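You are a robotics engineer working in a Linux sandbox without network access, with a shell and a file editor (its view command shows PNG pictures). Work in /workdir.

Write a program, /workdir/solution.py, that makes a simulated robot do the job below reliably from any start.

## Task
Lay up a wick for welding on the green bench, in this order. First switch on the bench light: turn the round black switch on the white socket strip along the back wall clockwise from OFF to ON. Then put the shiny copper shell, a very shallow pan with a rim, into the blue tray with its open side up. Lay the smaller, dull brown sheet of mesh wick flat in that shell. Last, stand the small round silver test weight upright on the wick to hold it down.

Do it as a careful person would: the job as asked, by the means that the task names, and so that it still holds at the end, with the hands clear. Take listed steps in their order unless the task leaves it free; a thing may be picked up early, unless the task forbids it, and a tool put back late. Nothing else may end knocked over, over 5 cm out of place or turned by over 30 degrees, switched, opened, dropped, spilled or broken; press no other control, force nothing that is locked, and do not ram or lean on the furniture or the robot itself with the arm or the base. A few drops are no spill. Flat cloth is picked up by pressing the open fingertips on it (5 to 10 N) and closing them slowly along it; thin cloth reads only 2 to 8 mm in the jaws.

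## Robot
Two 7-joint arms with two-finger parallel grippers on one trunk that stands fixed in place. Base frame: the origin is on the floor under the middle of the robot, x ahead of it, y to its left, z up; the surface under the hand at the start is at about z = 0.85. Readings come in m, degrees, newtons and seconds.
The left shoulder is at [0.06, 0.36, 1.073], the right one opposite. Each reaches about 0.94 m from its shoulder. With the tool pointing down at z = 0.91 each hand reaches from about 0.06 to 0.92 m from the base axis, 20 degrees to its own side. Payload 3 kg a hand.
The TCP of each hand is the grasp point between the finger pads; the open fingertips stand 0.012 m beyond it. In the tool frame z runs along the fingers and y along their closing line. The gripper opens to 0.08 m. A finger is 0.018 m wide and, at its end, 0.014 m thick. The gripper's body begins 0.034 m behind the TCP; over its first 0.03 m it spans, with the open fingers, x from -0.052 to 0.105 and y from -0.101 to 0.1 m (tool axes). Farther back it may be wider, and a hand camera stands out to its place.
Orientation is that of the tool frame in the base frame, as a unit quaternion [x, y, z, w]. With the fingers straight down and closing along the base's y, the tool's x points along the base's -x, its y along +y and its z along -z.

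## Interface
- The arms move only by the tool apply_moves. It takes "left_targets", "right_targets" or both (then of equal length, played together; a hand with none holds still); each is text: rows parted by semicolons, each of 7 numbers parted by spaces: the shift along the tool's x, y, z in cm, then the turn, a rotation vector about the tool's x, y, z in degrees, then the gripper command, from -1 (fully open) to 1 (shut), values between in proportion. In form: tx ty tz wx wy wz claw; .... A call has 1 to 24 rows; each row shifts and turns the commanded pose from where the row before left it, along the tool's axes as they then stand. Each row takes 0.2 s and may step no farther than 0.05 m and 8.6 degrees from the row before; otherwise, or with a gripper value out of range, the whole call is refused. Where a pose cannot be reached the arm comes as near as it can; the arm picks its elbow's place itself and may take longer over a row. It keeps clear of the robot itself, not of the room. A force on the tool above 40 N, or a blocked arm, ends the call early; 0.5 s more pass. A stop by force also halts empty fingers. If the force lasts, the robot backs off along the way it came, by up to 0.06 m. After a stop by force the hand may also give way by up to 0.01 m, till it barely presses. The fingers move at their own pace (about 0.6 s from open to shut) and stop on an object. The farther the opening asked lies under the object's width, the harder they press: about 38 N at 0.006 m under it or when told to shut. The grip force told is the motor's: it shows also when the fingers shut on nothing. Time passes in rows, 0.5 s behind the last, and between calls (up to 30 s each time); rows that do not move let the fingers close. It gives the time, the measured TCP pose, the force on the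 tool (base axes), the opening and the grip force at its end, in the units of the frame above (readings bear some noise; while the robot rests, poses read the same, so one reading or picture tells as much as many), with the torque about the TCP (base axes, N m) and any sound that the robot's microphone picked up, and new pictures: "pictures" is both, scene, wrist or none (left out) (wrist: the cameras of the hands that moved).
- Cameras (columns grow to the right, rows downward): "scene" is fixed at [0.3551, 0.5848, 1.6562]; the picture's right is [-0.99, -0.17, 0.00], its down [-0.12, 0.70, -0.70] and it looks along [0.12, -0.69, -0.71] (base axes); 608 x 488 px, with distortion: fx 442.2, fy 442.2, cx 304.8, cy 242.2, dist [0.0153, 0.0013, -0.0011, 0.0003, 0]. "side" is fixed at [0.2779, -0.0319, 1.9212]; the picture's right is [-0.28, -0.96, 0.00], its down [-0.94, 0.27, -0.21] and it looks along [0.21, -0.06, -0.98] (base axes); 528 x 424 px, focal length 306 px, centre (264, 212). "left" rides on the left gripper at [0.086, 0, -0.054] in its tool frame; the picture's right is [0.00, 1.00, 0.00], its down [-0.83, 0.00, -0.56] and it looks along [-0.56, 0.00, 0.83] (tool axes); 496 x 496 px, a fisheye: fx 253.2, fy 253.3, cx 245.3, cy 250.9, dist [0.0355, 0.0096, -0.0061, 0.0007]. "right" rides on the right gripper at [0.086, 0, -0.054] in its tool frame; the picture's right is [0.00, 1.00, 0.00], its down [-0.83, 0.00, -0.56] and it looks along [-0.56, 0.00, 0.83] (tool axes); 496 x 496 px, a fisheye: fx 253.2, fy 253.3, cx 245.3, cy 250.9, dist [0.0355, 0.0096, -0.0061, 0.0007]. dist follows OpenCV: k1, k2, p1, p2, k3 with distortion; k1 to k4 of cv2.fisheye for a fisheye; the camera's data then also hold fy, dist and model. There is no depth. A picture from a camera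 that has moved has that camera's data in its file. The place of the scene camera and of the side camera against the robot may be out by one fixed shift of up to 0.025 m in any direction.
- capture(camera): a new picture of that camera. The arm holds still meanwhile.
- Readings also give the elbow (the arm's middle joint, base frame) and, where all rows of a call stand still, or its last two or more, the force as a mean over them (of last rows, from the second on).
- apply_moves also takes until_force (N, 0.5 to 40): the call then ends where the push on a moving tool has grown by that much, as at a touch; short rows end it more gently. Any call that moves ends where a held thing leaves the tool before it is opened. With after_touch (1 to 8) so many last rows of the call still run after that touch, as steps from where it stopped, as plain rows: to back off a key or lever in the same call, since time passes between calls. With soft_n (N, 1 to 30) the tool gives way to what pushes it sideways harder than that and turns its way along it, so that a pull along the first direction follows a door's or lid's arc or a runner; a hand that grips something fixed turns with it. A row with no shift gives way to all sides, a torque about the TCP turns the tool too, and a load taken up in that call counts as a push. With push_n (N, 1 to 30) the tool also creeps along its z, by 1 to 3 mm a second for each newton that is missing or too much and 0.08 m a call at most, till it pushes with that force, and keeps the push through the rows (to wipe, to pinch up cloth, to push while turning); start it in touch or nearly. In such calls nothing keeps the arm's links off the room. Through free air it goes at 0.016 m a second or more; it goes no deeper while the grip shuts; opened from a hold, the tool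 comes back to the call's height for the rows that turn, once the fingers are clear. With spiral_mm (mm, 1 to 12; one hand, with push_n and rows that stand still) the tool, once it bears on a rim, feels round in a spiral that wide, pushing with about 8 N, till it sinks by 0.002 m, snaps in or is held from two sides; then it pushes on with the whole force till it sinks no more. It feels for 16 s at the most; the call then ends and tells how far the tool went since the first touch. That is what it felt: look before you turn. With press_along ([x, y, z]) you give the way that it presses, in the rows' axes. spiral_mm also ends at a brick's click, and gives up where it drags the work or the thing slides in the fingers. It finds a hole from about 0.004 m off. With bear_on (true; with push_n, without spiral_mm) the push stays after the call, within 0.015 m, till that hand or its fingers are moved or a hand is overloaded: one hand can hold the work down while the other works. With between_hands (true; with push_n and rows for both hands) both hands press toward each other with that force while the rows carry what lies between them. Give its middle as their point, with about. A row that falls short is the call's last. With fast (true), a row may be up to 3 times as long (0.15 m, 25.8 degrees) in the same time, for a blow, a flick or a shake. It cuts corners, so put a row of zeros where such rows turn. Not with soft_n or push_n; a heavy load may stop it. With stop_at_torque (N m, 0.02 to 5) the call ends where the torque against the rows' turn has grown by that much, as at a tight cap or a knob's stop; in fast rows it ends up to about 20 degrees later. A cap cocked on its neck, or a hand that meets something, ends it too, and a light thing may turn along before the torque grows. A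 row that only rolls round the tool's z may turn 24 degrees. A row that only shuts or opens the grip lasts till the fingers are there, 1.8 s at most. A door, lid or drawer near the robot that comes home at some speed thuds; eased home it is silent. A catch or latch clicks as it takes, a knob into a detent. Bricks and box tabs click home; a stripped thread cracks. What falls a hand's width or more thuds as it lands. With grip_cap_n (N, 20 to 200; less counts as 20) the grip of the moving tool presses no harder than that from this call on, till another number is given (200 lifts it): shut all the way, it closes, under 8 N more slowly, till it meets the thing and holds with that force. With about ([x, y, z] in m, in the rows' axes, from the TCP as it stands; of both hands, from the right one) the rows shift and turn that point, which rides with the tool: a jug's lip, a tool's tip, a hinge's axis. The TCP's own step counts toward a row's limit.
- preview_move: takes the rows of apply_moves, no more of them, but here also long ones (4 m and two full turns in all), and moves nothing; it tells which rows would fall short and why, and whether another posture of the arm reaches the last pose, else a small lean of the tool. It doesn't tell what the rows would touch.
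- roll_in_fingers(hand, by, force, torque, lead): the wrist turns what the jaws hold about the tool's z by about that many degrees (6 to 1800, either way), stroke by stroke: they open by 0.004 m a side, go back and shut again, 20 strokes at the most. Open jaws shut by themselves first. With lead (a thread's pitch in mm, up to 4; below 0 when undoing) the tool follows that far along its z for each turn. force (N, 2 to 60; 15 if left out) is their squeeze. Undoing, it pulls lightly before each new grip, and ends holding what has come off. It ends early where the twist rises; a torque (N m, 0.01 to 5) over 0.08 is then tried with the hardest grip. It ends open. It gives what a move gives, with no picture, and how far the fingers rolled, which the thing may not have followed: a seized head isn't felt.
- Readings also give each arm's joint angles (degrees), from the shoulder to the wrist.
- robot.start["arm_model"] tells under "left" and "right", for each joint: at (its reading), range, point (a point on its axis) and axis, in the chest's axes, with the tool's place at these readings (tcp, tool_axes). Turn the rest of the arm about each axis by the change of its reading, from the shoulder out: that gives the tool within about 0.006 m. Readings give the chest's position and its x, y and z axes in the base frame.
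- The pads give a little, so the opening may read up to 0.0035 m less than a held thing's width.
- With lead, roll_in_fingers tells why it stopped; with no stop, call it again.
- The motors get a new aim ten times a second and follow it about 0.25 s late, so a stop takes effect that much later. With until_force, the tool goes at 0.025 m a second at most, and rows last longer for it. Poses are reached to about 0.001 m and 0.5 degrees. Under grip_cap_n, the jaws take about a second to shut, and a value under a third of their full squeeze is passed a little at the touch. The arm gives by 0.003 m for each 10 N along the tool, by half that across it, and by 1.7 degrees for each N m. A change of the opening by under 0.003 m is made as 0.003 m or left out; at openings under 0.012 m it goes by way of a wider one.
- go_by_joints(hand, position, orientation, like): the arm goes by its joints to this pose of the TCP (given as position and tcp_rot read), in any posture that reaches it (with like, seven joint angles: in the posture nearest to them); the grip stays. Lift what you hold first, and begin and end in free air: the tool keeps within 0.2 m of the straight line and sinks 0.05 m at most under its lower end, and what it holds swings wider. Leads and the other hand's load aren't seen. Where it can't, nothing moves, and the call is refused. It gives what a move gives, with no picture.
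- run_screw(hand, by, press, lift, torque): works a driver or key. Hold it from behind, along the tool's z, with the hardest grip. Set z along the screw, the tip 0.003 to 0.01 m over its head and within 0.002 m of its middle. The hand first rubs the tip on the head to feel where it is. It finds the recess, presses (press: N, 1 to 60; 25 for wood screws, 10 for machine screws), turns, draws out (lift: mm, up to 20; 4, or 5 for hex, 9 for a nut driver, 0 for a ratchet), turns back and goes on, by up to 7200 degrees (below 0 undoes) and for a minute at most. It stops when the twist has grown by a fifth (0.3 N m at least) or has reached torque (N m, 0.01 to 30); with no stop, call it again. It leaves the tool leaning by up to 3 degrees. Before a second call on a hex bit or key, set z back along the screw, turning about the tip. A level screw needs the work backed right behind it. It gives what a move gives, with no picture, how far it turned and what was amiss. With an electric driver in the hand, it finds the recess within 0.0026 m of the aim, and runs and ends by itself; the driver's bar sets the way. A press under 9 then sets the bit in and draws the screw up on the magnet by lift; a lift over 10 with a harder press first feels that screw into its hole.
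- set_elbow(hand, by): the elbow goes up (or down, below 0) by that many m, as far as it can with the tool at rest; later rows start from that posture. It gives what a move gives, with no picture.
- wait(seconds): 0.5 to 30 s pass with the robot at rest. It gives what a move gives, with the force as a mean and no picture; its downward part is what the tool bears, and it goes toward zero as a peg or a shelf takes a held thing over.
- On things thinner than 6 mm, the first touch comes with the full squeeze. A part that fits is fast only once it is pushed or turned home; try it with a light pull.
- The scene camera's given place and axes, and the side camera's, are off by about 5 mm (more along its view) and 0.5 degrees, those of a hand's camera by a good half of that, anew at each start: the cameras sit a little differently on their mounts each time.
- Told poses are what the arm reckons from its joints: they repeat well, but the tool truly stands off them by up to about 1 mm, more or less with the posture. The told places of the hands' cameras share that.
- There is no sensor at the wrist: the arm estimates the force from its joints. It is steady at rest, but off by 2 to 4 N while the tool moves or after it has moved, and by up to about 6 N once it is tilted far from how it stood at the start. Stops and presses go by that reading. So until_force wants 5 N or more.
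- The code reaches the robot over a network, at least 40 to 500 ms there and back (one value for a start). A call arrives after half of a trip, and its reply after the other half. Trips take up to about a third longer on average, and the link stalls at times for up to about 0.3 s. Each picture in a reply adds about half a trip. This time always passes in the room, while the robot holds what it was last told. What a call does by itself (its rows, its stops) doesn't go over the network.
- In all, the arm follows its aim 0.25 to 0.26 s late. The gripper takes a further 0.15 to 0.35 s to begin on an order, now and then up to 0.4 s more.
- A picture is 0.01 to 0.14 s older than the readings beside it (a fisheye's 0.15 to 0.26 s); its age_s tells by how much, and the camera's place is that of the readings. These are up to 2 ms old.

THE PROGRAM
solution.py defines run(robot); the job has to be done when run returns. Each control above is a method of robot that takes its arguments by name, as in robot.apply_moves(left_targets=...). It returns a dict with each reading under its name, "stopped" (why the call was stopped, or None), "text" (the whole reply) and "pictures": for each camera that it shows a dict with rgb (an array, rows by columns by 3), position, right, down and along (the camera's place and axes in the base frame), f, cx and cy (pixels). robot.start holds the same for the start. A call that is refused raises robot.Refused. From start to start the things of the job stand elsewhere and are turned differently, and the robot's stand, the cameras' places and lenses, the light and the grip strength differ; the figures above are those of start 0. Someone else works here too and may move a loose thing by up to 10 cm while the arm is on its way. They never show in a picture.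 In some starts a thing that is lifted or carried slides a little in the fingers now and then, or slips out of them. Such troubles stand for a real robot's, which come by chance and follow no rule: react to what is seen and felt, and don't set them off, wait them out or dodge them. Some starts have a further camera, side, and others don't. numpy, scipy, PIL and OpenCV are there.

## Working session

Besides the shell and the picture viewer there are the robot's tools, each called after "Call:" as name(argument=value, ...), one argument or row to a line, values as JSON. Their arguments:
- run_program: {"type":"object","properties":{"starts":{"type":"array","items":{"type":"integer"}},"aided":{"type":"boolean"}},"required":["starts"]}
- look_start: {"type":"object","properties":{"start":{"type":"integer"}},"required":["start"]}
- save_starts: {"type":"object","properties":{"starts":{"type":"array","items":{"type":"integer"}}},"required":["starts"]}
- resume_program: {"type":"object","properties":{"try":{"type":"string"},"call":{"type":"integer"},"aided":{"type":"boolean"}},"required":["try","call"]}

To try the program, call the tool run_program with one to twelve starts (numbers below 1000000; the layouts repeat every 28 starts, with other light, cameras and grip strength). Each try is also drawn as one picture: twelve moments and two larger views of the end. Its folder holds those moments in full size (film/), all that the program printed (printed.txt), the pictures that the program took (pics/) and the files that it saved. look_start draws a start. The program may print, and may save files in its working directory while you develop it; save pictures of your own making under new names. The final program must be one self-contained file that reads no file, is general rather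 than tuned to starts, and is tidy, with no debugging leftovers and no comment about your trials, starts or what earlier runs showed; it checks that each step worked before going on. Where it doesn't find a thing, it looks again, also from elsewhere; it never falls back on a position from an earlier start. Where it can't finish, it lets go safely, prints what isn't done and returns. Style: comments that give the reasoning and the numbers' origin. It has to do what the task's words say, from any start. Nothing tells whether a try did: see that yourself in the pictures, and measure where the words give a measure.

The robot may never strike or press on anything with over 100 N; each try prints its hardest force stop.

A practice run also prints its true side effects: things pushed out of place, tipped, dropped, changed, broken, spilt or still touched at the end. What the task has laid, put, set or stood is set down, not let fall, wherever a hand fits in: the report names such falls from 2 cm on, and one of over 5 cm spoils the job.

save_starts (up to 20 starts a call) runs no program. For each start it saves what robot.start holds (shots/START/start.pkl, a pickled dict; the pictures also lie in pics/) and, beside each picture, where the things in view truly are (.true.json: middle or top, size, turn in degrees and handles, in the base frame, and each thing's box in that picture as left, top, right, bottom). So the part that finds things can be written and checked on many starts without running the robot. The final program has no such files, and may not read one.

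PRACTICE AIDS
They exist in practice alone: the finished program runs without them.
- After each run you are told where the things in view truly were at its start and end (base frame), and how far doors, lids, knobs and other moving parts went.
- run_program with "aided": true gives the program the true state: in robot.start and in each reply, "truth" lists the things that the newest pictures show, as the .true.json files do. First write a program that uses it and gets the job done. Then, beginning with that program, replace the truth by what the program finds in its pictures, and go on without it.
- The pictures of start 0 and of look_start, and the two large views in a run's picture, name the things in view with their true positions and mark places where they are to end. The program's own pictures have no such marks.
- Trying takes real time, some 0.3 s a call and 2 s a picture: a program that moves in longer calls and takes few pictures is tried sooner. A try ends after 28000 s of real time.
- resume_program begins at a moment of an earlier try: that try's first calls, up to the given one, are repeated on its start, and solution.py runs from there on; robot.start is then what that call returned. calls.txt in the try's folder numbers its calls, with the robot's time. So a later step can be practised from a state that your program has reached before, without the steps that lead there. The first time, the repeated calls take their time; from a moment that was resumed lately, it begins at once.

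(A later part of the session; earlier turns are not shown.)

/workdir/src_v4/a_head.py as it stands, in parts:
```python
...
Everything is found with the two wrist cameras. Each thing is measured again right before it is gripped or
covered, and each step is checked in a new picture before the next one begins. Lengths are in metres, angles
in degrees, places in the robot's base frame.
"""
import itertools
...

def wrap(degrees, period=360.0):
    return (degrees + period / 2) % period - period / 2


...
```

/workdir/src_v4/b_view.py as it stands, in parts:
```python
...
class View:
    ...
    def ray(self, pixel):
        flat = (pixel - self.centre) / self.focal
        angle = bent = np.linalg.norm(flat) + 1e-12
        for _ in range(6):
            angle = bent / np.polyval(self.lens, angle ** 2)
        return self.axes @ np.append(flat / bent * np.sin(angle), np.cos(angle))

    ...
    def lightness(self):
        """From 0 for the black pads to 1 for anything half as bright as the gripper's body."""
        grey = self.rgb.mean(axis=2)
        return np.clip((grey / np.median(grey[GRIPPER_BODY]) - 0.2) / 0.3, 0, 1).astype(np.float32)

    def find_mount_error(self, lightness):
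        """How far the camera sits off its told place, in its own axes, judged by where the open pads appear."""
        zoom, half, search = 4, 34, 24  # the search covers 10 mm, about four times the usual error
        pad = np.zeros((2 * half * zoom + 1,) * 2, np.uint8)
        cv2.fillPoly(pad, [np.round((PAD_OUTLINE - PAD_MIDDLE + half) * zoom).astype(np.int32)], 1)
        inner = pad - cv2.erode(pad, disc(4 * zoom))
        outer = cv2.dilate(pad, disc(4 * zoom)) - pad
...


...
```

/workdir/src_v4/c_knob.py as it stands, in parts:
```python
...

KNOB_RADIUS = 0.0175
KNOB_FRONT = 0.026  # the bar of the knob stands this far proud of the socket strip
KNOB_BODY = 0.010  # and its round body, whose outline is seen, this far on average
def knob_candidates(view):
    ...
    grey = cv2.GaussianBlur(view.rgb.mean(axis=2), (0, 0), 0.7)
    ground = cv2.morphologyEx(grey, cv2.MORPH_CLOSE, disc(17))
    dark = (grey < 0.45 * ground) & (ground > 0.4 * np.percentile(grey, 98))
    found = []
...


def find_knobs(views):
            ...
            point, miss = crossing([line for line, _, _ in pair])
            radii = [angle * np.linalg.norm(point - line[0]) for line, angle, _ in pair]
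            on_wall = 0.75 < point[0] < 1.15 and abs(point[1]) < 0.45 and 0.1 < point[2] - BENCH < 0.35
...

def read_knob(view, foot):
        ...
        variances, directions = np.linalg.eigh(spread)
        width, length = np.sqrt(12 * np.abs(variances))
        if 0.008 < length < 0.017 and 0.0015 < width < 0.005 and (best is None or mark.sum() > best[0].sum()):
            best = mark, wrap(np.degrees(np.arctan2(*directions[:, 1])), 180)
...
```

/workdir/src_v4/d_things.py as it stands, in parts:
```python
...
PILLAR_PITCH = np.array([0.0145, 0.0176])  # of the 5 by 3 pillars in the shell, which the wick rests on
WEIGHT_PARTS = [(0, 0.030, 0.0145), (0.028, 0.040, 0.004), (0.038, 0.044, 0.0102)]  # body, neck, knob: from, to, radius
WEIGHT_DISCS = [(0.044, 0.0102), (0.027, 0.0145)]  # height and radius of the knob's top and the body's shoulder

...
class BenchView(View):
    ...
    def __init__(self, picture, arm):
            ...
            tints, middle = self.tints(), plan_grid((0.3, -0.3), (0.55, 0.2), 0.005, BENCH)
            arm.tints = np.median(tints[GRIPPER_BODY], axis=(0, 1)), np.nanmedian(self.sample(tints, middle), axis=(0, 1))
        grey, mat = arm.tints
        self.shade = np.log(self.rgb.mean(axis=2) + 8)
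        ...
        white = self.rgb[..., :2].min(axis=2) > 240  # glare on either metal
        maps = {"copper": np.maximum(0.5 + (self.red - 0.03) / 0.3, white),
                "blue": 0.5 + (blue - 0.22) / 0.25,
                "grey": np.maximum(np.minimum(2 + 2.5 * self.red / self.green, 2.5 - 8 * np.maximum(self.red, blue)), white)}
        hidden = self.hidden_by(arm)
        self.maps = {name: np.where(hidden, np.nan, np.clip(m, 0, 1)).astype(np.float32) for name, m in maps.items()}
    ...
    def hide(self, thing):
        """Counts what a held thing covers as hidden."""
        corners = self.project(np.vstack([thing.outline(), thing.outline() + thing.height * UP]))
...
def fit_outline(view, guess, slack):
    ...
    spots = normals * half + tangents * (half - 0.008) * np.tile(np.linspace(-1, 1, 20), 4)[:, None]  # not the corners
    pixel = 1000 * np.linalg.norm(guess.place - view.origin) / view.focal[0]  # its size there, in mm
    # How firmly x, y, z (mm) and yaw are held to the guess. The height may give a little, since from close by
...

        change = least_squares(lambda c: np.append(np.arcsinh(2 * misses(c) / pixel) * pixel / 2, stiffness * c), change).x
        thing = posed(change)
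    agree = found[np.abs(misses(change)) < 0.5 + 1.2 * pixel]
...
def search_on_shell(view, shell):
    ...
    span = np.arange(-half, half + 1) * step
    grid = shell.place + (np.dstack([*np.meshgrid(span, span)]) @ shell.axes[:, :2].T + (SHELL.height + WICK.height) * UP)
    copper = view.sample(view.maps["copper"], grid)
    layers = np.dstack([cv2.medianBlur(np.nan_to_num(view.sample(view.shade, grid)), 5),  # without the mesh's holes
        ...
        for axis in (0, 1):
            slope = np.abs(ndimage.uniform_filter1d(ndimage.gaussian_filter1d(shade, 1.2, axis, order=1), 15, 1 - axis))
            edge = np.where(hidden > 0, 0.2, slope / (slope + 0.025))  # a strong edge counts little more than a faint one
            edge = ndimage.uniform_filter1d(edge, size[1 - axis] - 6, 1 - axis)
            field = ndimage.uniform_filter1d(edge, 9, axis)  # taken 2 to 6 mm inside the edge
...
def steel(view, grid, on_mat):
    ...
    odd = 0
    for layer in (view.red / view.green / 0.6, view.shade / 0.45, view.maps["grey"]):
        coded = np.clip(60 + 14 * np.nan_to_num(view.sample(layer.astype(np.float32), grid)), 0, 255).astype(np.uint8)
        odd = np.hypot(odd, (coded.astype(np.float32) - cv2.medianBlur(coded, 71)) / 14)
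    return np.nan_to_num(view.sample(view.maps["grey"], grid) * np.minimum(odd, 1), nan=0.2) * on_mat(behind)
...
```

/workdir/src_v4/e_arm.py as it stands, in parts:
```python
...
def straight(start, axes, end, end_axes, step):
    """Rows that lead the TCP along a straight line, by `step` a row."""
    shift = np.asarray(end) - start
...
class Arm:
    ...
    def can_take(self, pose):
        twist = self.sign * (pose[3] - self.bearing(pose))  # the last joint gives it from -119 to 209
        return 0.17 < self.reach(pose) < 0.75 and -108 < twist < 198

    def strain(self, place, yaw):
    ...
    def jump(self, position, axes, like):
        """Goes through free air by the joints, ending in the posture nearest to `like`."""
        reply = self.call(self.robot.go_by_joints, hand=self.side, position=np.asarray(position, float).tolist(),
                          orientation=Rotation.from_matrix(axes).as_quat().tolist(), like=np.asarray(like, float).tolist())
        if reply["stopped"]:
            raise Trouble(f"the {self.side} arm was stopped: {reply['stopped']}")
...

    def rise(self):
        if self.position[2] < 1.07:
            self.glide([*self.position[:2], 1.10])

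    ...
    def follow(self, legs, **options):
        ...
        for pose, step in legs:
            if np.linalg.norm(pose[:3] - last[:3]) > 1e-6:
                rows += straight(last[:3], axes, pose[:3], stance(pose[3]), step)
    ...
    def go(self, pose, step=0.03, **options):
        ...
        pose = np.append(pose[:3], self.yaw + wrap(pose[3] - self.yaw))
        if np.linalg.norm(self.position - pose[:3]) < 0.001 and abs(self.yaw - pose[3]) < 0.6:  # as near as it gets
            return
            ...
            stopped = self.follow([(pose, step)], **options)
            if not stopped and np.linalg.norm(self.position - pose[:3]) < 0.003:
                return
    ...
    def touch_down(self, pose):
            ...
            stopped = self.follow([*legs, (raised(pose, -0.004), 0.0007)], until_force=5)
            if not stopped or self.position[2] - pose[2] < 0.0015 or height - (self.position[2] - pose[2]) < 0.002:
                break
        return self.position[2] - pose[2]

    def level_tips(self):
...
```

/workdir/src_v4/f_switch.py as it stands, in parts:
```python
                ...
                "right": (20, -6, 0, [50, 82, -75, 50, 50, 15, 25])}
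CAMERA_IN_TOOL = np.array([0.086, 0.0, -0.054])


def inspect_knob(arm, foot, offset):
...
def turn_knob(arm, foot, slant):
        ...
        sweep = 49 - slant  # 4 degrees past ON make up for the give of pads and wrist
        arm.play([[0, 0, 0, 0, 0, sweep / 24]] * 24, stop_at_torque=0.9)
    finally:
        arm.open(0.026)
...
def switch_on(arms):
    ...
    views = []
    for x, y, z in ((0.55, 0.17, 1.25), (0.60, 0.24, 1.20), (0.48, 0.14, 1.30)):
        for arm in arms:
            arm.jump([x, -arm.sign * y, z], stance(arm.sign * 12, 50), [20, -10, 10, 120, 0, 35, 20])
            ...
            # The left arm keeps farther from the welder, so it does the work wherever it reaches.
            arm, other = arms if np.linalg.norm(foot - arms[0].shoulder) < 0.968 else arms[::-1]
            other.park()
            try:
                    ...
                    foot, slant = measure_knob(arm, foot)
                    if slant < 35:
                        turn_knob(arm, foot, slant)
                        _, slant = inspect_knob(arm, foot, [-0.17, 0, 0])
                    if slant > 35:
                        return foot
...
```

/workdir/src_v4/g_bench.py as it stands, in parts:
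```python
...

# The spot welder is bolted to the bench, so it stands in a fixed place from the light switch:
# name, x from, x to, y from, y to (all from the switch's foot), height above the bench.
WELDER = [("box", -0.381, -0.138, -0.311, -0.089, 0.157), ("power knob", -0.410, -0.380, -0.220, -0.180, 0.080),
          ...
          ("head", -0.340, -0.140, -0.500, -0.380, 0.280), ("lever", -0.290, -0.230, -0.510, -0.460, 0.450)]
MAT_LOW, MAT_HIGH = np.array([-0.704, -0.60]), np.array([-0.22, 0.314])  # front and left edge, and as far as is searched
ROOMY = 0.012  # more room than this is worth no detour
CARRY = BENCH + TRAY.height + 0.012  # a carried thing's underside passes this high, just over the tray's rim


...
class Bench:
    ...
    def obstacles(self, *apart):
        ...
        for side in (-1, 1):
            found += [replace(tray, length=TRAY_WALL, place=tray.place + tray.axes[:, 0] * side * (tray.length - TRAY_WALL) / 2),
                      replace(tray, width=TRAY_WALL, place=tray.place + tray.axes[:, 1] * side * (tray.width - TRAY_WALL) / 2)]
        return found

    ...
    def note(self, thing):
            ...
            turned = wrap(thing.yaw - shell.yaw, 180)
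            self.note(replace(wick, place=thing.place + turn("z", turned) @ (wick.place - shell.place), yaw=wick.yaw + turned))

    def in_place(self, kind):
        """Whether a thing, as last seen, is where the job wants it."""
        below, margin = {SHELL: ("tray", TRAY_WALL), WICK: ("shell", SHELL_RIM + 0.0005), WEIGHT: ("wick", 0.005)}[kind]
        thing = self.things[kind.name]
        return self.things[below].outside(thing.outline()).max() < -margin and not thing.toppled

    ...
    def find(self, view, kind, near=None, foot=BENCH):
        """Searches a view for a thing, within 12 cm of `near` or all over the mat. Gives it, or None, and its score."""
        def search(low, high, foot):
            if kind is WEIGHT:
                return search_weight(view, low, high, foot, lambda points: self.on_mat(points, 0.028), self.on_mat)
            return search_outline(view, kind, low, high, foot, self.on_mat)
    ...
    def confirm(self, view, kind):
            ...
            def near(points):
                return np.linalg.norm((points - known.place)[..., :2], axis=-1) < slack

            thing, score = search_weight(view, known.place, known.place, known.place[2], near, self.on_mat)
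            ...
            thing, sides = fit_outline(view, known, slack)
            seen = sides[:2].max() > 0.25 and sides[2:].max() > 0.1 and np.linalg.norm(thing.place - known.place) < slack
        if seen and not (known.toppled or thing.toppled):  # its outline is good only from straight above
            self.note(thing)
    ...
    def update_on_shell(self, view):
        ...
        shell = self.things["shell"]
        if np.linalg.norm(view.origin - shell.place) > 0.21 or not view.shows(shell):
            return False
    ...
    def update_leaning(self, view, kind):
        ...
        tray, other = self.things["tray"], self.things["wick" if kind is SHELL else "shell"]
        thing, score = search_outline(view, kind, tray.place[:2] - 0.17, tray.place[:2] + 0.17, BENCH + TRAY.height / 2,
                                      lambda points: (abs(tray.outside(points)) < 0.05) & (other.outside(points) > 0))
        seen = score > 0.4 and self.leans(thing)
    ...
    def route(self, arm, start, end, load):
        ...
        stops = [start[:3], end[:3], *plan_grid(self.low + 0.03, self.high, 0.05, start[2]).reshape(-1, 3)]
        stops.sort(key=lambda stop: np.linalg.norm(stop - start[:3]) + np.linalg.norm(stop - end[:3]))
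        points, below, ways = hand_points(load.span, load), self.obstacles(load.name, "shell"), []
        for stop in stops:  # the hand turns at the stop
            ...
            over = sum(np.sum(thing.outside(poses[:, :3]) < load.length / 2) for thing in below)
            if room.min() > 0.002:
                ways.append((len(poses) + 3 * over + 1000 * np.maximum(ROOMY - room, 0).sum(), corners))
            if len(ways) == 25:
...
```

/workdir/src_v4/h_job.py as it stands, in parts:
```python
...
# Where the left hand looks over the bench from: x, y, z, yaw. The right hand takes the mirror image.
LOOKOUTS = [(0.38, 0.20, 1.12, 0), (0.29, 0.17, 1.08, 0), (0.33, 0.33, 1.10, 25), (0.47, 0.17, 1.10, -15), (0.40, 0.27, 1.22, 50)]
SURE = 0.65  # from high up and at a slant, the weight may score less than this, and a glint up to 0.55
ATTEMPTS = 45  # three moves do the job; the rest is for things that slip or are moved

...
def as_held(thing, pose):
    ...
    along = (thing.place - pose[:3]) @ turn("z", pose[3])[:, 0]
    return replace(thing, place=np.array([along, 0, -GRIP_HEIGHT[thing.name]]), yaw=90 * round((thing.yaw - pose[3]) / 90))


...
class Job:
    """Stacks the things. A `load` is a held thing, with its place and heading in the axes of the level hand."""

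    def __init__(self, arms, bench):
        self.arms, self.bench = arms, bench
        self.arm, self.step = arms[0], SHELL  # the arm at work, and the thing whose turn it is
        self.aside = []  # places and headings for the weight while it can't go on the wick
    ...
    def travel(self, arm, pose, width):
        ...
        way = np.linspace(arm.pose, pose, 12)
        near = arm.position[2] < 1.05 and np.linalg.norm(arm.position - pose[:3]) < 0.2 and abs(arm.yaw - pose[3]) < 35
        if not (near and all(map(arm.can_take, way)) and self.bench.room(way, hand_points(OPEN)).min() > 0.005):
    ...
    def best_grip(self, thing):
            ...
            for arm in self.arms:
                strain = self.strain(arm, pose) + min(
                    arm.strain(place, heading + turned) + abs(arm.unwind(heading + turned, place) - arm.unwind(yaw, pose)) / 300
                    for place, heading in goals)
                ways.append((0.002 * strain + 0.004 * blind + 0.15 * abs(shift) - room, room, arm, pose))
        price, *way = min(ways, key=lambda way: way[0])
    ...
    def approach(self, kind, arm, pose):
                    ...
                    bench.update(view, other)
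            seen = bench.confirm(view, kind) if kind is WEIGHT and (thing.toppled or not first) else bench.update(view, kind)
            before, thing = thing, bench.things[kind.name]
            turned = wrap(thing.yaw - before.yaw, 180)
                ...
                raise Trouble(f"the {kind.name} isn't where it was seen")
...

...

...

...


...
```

```bash
cd /workdir; python - <<'E'
import sys; sys.path.insert(0,'dev')
from sub import sub
sub('src/a_head.py',[
('''covered, and each step is checked in a new picture before the next one begins. Lengths are in metres, angles
in degrees, places in the robot's base frame.
''','''covered, and each step is checked in a new picture before the next one begins. Whatever has slipped or been
moved is looked for anew, and the work goes on from the first step that the pictures don't show as done.

Lengths are in metres, angles in degrees, places in the robot's base frame. The sizes of the gripper and the
robot's lags and errors come from its data sheet; the sizes of the things are measured ones.
'''),
('''def wrap(degrees, period=360.0):
    return (degrees + period / 2) % period - period / 2
''','''def wrap(value, period=360.0):
    return (value + period / 2) % period - period / 2


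def apart(first, second):
    return np.linalg.norm(np.subtract(first, second), axis=-1)
''')])
sub('src/b_view.py',[
('''        grey = self.rgb.mean(axis=2)
        return np.clip(''','''        grey = self.rgb.mean(axis=2)
        return np.clip('''),
('''        """How far the camera sits off its told place, in its own axes, judged by where the open pads appear."""
''','''        """How far the camera sits off its told place, in its own axes, judged by where the open pads appear.

        The pads' known span gives their distance, and with it the place of the point between them.
        """
'''),
('''        angle = bent = np.linalg.norm(flat) + 1e-12
        for _ in range(6):
''','''        angle = bent = np.linalg.norm(flat) + 1e-12
        for _ in range(6):  # the distortion is slight, so this settles fast
''')])
sub('src/c_knob.py',[
('KNOB_RADIUS = 0.0175\n','KNOB_RADIUS = 0.0175  # of its round body\n'),
('''    ground = cv2.morphologyEx(grey, cv2.MORPH_CLOSE, disc(17))
''','''    ground = cv2.morphologyEx(grey, cv2.MORPH_CLOSE, disc(17))  # wipes out spots as large as the knob from 0.3 m
'''),
('''radii = [angle * np.linalg.norm(point - line[0]) for''','''radii = [angle * apart(point, line[0]) for'''),
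('''        width, length = np.sqrt(12 * np.abs(variances))
''','''        width, length = np.sqrt(12 * np.abs(variances))  # of a bar with that spread; the pointer is 3 by 12 mm
''')])
sub('src/f_switch.py',[
('CAMERA_IN_TOOL = np.array([0.086, 0.0, -0.054])\n','CAMERA_IN_TOOL = np.array([0.086, 0.0, -0.054])\nON_SLANT = 35  # the pointer rests in a detent, at -45 or +45, so anything past this is ON\n'),
('if slant < 35:','if slant < ON_SLANT:'),('if slant > 35:','if slant > ON_SLANT:'),
('''        arm.play([[0, 0, 0, 0, 0, sweep / 24]] * 24, stop_at_torque=0.9)
''','''        arm.play([[0, 0, 0, 0, 0, sweep / 24]] * 24, stop_at_torque=0.9)  # more than the detents take
'''),
('''    for x, y, z in ((0.55, 0.17, 1.25), (0.60, 0.24, 1.20), (0.48, 0.14, 1.30)):
''','''    for x, y, z in ((0.55, 0.17, 1.25), (0.60, 0.24, 1.20), (0.48, 0.14, 1.30)):  # both cameras face the wall
'''),
('''            arm, other = arms if np.linalg.norm(foot - arms[0].shoulder) < 0.968 else arms[::-1]
''','''            # Its fingertips stop short of the foot, so that may be 0.028 beyond the arm's reach of 0.94.
            arm, other = arms if apart(foot, arms[0].shoulder) < 0.968 else arms[::-1]
''')])
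sub('src/d_things.py',[
('''WEIGHT_PARTS = [(0, 0.030, 0.0145), (0.028, 0.040, 0.004), (0.038, 0.044, 0.0102)]  # body, neck, knob: from, to, radius
''','''# The weight's body, neck and knob: height from, height to, radius.
WEIGHT_PARTS = [(0, 0.030, 0.0145), (0.028, 0.040, 0.004), (0.038, 0.044, 0.0102)]
'''),
('''            arm.tints = np.median(tints[GRIPPER_BODY], axis=(0, 1)), np.nanmedian(self.sample(tints, middle), axis=(0, 1))
''','''            arm.tints = [np.nanmedian(patch, axis=(0, 1)) for patch in (tints[GRIPPER_BODY], self.sample(tints, middle))]
'''.replace("[np.nanmedian(patch, axis=(0, 1)) for patch in (tints[GRIPPER_BODY], self.sample(tints, middle))]","[np.nanmedian(part, axis=(0, 1)) for part in (tints[GRIPPER_BODY], self.sample(tints, middle))]")),
('''        maps = {"copper": np.maximum(0.5 + (self.red - 0.03) / 0.3, white),
                "blue": 0.5 + (blue - 0.22) / 0.25,
                "grey": np.maximum(np.minimum(2 + 2.5 * self.red / self.green, 2.5 - 8 * np.maximum(self.red, blue)), white)}
''','''        tintless = np.minimum(2 + 2.5 * self.red / self.green, 2.5 - 8 * np.maximum(self.red, blue))
        # Each map passes 0.5 about halfway between the tint of its thing and that of the ground around it.
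        maps = {"copper": np.maximum(0.5 + (self.red - 0.03) / 0.3, white),
                "blue": 0.5 + (blue - 0.22) / 0.25,
                "grey": np.maximum(tintless, white)}
'''),
('''        """Counts what a held thing covers as hidden."""''','''        """Counts what a thing covers as hidden."""'''),
('''    pixel = 1000 * np.linalg.norm(guess.place - view.origin) / view.focal[0]''','''    pixel = 1000 * apart(guess.place, view.origin) / view.focal[0]'''),
('''        change = least_squares(lambda c: np.append(np.arcsinh(2 * misses(c) / pixel) * pixel / 2, stiffness * c), change).x
''','''        def costs(change):  # a miss of over half a pixel counts less and less, as it may be some other edge
            return np.append(np.arcsinh(2 * misses(change) / pixel) * pixel / 2, stiffness * change)

        change = least_squares(costs, change).x
'''),
('''    grid = shell.place + (np.dstack([*np.meshgrid(span, span)]) @ shell.axes[:, :2].T + (SHELL.height + WICK.height) * UP)
''','''    grid = shell.place + np.dstack(np.meshgrid(span, span)) @ shell.axes[:, :2].T + (SHELL.height + WICK.height) * UP
'''),
('''            slope = np.abs(ndimage.uniform_filter1d(ndimage.gaussian_filter1d(shade, 1.2, axis, order=1), 15, 1 - axis))
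            edge = np.where(hidden > 0, 0.2, slope / (slope + 0.025))  # a strong edge counts little more than a faint one
''','''            slope = ndimage.gaussian_filter1d(shade, 1.2, axis, order=1)
            slope = np.abs(ndimage.uniform_filter1d(slope, 15, 1 - axis))
            edge = np.where(hidden > 0, 0.2, slope / (slope + 0.025))  # a faint edge counts almost like a strong one
'''),
('''    for layer in (view.red / view.green / 0.6, view.shade / 0.45, view.maps["grey"]):
        coded = np.clip(60 + 14 * np.nan_to_num(view.sample(layer.astype(np.float32), grid)), 0, 255).astype(np.uint8)
''','''    for layer in (view.red / view.green / 0.6, view.shade / 0.45, view.maps["grey"]):  # 1 is a plain difference
        values = np.nan_to_num(view.sample(layer.astype(np.float32), grid))
        coded = np.clip(60 + 14 * values, 0, 255).astype(np.uint8)  # so wide a median takes bytes only
'''),
])
sub('src/e_arm.py',[
('''        reply = self.call(self.robot.go_by_joints, hand=self.side, position=np.asarray(position, float).tolist(),
                          orientation=Rotation.from_matrix(axes).as_quat().tolist(), like=np.asarray(like, float).tolist())
''','''        reply = self.call(self.robot.go_by_joints, hand=self.side, position=list(map(float, position)),
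                          orientation=Rotation.from_matrix(axes).as_quat().tolist(), like=list(map(float, like)))
'''),
('''    """Rows that lead the TCP along a straight line, by `step` a row."""''','''    """Rows that lead the TCP along a straight line, by `step` a row and within the limit of 8.6 degrees."""'''),
('''        return 0.17 < self.reach(pose) < 0.75 and -108 < twist < 198
''','''        return 0.17 < self.reach(pose) < 0.75 and -108 < twist < 198  # farther out, the hand can't stay upright
'''),
('''    def rise(self):
''','''    def rise(self):
        """Lifts the hand to where a move by the joints, which may sink by 5 cm, still clears the welder's box."""
'''),
('if np.linalg.norm(pose[:3] - last[:3]) > 1e-6:','if apart(pose[:3], last[:3]) > 1e-6:'),
('if np.linalg.norm(self.position - pose[:3]) < 0.001 and','if apart(self.position, pose[:3]) < 0.001 and'),
('if not stopped and np.linalg.norm(self.position - pose[:3]) < 0.003:','if not stopped and apart(self.position, pose[:3]) < 0.003:'),
('''            if not stopped or self.position[2] - pose[2] < 0.0015 or height - (self.position[2] - pose[2]) < 0.002:
                break
        return self.position[2] - pose[2]
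''','''            left = self.position[2] - pose[2]
            if not stopped or left < 0.0015 or height - left < 0.002:
                break
        return left
''')])
s=open('src/g_bench.py').read().replace('*apart','*ignored'); open('src/g_bench.py','w').write(s)
s=open('src/h_job.py').read().replace('*apart','*ignored'); open('src/h_job.py','w').write(s)
sub('src/g_bench.py',[
('''# The spot welder is bolted to the bench, so it stands in a fixed place from the light switch:
''','''# The spot welder is a fixture of the bench, so it is located from the light switch. Its parts as boxes:
'''),
('''MAT_LOW, MAT_HIGH = np.array([-0.704, -0.60]), np.array([-0.22, 0.314])  # front and left edge, and as far as is searched
''','''# The mat, also from the switch: its front and left edge, and as far to the right and back as the hands work.
MAT_LOW, MAT_HIGH = np.array([-0.704, -0.60]), np.array([-0.22, 0.314])
'''),
('''CARRY = BENCH + TRAY.height + 0.012  # a carried thing's underside passes this high, just over the tray's rim
''','''CARRY = BENCH + TRAY.height + 0.012  # a load's underside just clears the tray's rim, so that a slip is a short fall
'''),
('''            found += [replace(tray, length=TRAY_WALL, place=tray.place + tray.axes[:, 0] * side * (tray.length - TRAY_WALL) / 2),
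                      replace(tray, width=TRAY_WALL, place=tray.place + tray.axes[:, 1] * side * (tray.width - TRAY_WALL) / 2)]
''','''            to_end, to_side, _ = (tray.axes * side * (np.array([tray.length, tray.width, 0]) - TRAY_WALL) / 2).T
            found += [replace(tray, length=TRAY_WALL, place=tray.place + to_end),
                      replace(tray, width=TRAY_WALL, place=tray.place + to_side)]
'''),
('''            self.note(replace(wick, place=thing.place + turn("z", turned) @ (wick.place - shell.place), yaw=wick.yaw + turned))
''','''            place = thing.place + turn("z", turned) @ (wick.place - shell.place)
            self.note(replace(wick, place=place, yaw=wick.yaw + turned))
'''),
('''        below, margin = {SHELL: ("tray", TRAY_WALL), WICK: ("shell", SHELL_RIM + 0.0005), WEIGHT: ("wick", 0.005)}[kind]
        thing = self.things[kind.name]
''','''        bases = {SHELL: ("tray", TRAY_WALL), WICK: ("shell", SHELL_RIM + 0.0005), WEIGHT: ("wick", 0.005)}
        thing, (below, margin) = self.things[kind.name], bases[kind]
'''),
('''        """Searches a view for a thing, within 12 cm of `near` or all over the mat. Gives it, or None, and its score."""
''','''        """Searches a view for a thing. Gives it, or None, and its score.

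        The search covers the whole mat, or 12 cm round `near`: more than anyone moves a thing.
        """
'''),
('''        if kind is WEIGHT:
            return (thing if score''','''        if kind is WEIGHT:  # a weak find from afar gets a closer look
            return (thing if score'''),
('''                return np.linalg.norm((points - known.place)[..., :2], axis=-1) < slack
''','''                return apart(points[..., :2], known.place[:2]) < slack
'''),
('''            seen = sides[:2].max() > 0.25 and sides[2:].max() > 0.1 and np.linalg.norm(thing.place - known.place) < slack
''','''            seen = sides[:2].max() > 0.25 and sides[2:].max() > 0.1 and apart(thing.place, known.place) < slack
'''),
('if np.linalg.norm(view.origin - shell.place) > 0.21 or not view.shows(shell):','if apart(view.origin, shell.place) > 0.21 or not view.shows(shell):  # a pixel there is 0.8 mm'),
('''        thing, score = search_outline(view, kind, tray.place[:2] - 0.17, tray.place[:2] + 0.17, BENCH + TRAY.height / 2,
''','''        thing, score = search_outline(view, kind, tray.place - 0.17, tray.place + 0.17, BENCH + TRAY.height / 2,
'''),
('''        stops.sort(key=lambda stop: np.linalg.norm(stop - start[:3]) + np.linalg.norm(stop - end[:3]))
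''','''        stops.sort(key=lambda stop: apart(stop, start[:3]) + apart(stop, end[:3]))
'''),
('''            if room.min() > 0.002:
                ways''','''            if room.min() > 0.002:  # what slips over the tray's wall is the hardest to get back
                ways''')])
sub('src/h_job.py',[
('''LOOKOUTS = [(0.38, 0.20, 1.12, 0), (0.29, 0.17, 1.08, 0), (0.33, 0.33, 1.10, 25), (0.47, 0.17, 1.10, -15), (0.40, 0.27, 1.22, 50)]
''','''LOOKOUTS = [(0.38, 0.20, 1.12, 0), (0.29, 0.17, 1.08, 0), (0.33, 0.33, 1.10, 25), (0.47, 0.17, 1.10, -15),
            (0.40, 0.27, 1.22, 50)]
'''),
('SURE = 0.65  # from high up and at a slant, the weight may score less than this, and a glint up to 0.55','SURE = 0.65  # a glint scores less than this, but so may the weight when it is seen at a slant'),
('''    return replace(thing, place=np.array([along, 0, -GRIP_HEIGHT[thing.name]]), yaw=90 * round((thing.yaw - pose[3]) / 90))
''','''    place = np.array([along, 0, -GRIP_HEIGHT[thing.name]])
    return replace(thing, place=place, yaw=90 * round((thing.yaw - pose[3]) / 90))
'''),
('''    """Stacks the things. A `load` is a held thing, with its place and heading in the axes of the level hand."""
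''','''    """Stacks the things. A `load` is a held thing, with its place and heading in the axes of the level hand.

    Choices go by a `price`, counted like metres of lost room: room round the hand comes first, comfort second.
    """
'''),
('np.linalg.norm(arm.position - pose[:3]) < 0.2 and','apart(arm.position, pose[:3]) < 0.2 and'),
('''                strain = self.strain(arm, pose) + min(
                    arm.strain(place, heading + turned) + abs(arm.unwind(heading + turned, place) - arm.unwind(yaw, pose)) / 300
                    for place, heading in goals)
''','''                ends = [(place, arm.unwind(heading + turned, place)) for place, heading in goals]
                onward = min(arm.strain(place, end) + abs(end - arm.unwind(yaw, pose)) / 300 for place, end in ends)
                strain = self.strain(arm, pose) + onward
'''),
('''            seen = bench.confirm(view, kind) if kind is WEIGHT and (thing.toppled or not first) else bench.update(view, kind)
            before, thing = thing, bench.things[kind.name]
''','''            look = bench.confirm if kind is WEIGHT and (thing.toppled or not first) else bench.update
            seen, before, thing = look(view, kind), thing, bench.things[kind.name]
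'''),
('or np.linalg.norm(thing.place - before.place) > (0.015 if first else 0.007)):','or apart(thing.place, before.place) > (0.015 if first else 0.007)):'),
('''            if not bench.update(arm.bench_view(), kind) or np.linalg.norm(bench.things[kind.name].place - thing.place) > 0.003:
''','''            if not bench.update(arm.bench_view(), kind) or apart(bench.things[kind.name].place, thing.place) > 0.003:
'''),
('''        return replace(load, place=self.arm.position + turn("z", self.arm.yaw) @ load.place, yaw=self.arm.yaw + load.yaw)
''','''        arm = self.arm
        return replace(load, place=arm.position + turn("z", arm.yaw) @ load.place, yaw=arm.yaw + load.yaw)
'''),
('return np.linalg.norm(pose[:2] - self.arm.position[:2]) < 0.008','return apart(pose[:2], self.arm.position[:2]) < 0.008'),
('if np.linalg.norm(bench.things[thing.name].place - thing.place) > 0.02:','if apart(bench.things[thing.name].place, thing.place) > 0.02:'),
('''        if np.nanmean(view.sample(view.maps["copper"], between)) < 0.3:  # the bare tips would stick or take the tray along
''','''        if np.nanmean(view.sample(view.maps["copper"], between)) < 0.3:  # bare tips would take the tray along
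'''),
('''        arm.follow([(arm.pose + (end - start), 0.004)], push_n=4)
''','''        arm.follow([(arm.pose + (end - start), 0.004)], push_n=4)  # the pads grip it better than the ground does
'''),
('''        gaps = [min(other.outside(thing.outline()).min(), 0.002) for other in others]
        spots = []
''','''
        def gaps(plate):
            return np.array([other.outside(plate.outline()).min() for other in others])

        least, spots = np.minimum(gaps(thing), 0.002) - 0.001, []  # it may stay as near to a thing as it is now
'''),
('''            way = [replace(thing, place=thing.place + turn("z", heading)[:, 0] * far) for far in np.arange(length, 0, -0.01)]
            rim = np.vstack([step.outline() for step in way])
            if (self.bench.on_mat(way[0].outline()).all() and all(other.outside(way[0].outline()).min() > 0.008 for other in others)
                    and all(other.outside(rim).min() > gap - 0.001 for other, gap in zip(others, gaps))):
                spots.append((min(self.best_grip(way[0])[0], ROOMY) - 0.05 * length, way[0].place))
''','''            shifts = np.outer(np.arange(length, 0, -0.01), turn("z", heading)[:, 0])
            end, *way = (replace(thing, place=thing.place + shift) for shift in shifts)
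            free = self.bench.on_mat(end.outline()).all() and gaps(end).min() > 0.008
            if free and all(np.all(gaps(plate) > least) for plate in way):
                spots.append((self.best_grip(end)[0] - 0.05 * length, end.place))
'''),
('''        able = (abs(wrap(arm.sign * (pose[3] - arm.bearing(pose)) - 30)) < 100 and abs(arm.reach(pose) - 0.525) < 0.105 - spare
''','''        twist = wrap(arm.sign * (pose[3] - arm.bearing(pose)))
        able = (-70 < twist < 130 and 0.42 + spare < arm.reach(pose) < 0.63 - spare
'''),
('key=lambda place: abs(np.linalg.norm(place - weight.place) - 0.1))','key=lambda place: abs(apart(place, weight.place) - 0.1))'),
('if np.linalg.norm(arm.axes[:, 2] - axes[:, 2]) > np.radians(4):','if apart(arm.axes[:, 2], axes[:, 2]) > np.radians(4):'),
('''        if kind is WEIGHT or tray.outside(weight.place) < 0:
''','''        if kind is WEIGHT or tray.outside(weight.place) < 0:  # in the tray too early, it has to go back first
'''),
('''        if kind is WICK and shell.outside(wick.outline()).min() < -0.004:
''','''        if kind is WICK and shell.outside(wick.outline()).min() < -0.004:  # it lies partly on the shell
'''),
('if np.linalg.norm((shell.place - tray.place + half)[:2]) > 0.01:','if apart(shell.place[:2], (tray.place - half)[:2]) > 0.01:'),
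('''        over_shell = np.append(shell.place + (shell.height + TIP) * UP, shell.yaw)
        cramped = bench.room([over_shell, over_shell + [0, 0, 0, 180]], hand_points(jaws(WICK.width)), "shell", "wick").max() < 0.004
''','''        over_shell = [[*shell.place + (shell.height + TIP) * UP, shell.yaw + yaw] for yaw in (0, 180)]
        cramped = bench.room(over_shell, hand_points(jaws(WICK.width)), "shell", "wick").max() < 0.004
'''),
('''        self.weight_home = self.bench.things["weight"].place
''','''        self.survey(KINDS.values())
        self.weight_home = self.bench.things["weight"].place
'''),
('''        if self.next_step():
            raise Trouble("too many tries have gone wrong")
''','''        raise Trouble("too many tries have gone wrong")
'''),
])
s=open('src/h_job.py').read()
s=s[:s.index('def run(robot):')]+'''STEPS = ["the light switched on", "the shell in the tray", "the wick in the shell", "the weight upright on the wick"]


def run(robot):
    arms, job = [Arm(robot, "left"), Arm(robot, "right")], None
    try:
        job = Job(arms, Bench(switch_on(arms)))
        job.lay_up()
    except Trouble as trouble:  # whatever was held has been set down and let go by now
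        print("Giving up:", trouble)
    for arm in arms:
        try:
            arm.rise()
        except Trouble as trouble:
            print("Clearing the hands:", trouble)
    done = 1 + (SHELL, WICK, WEIGHT, None).index(job.step) if job else 0
    if done > 1 and not job.open_side_up:
        print("In doubt: no picture showed the shell's open side.")
    print("Not done: " + ", ".join(STEPS[done:]) if STEPS[done:] else "Done: " + ", ".join(STEPS))
'''
open('src/h_job.py','w').write(s)
E
sed -i 's/search_outline(view, kind, tray.place - 0.17, tray.place + 0.17,/search_outline(view, kind, tray.place - 0.17, tray.place + 0.17,/' src/g_bench.py
sh dev/build.sh src/z_dbg.py; python -c "import solution"; awk 'length>120{print FILENAME": "FNR": "$0}' src/[a-y]_*.py; wc -l dev/prog.py; cd dev; python t61.py | head -8 | cut -c1-100
```

```text
1471 dev/prog.py
 0 | shell  12.0 l r0.67 sh 0 | wick  12.0 r r0.52 sh 0 | weight  12.0 l r0.41 sh 0
 1 | shell  12.0 l r0.47 sh10 | wick  12.0 l r0.57 sh 0 | weight  12.0 r r0.54 sh 0
 2 | shell  12.0 l r0.61 sh 0 | wick  12.0 l r0.52 sh 0 | weight  12.0 r r0.51 sh 0
 3 | shell  12.0 l r0.53 sh 0 | wick  12.0 r r0.72 sh 0 | weight  12.0 r r0.50 sh 0
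 4 | shell  12.0 r r0.38 sh 0 | wick  12.0 r r0.54 sh 0 | weight  12.0 l r0.43 sh 0
 5 | shell  12.0 l r0.64 sh 0 | wick   2.0 l r0.37 sh10 | weight  12.0 r r0.64 sh 0
 6 | shell  12.0 r r0.36 sh 0 | wick  12.0 r r0.40 sh 0 | weight  12.0 r r0.62 sh 0
 7 | shell  12.0 r r0.28 sh 0 | wick  12.0 l r0.58 sh 0 | weight  12.0 l r0.60 sh 0
```

```bash
cd /workdir; sh dev/build.sh "src/z_dbg.py dev/x_drop.py"
```

```text
(no output)
```

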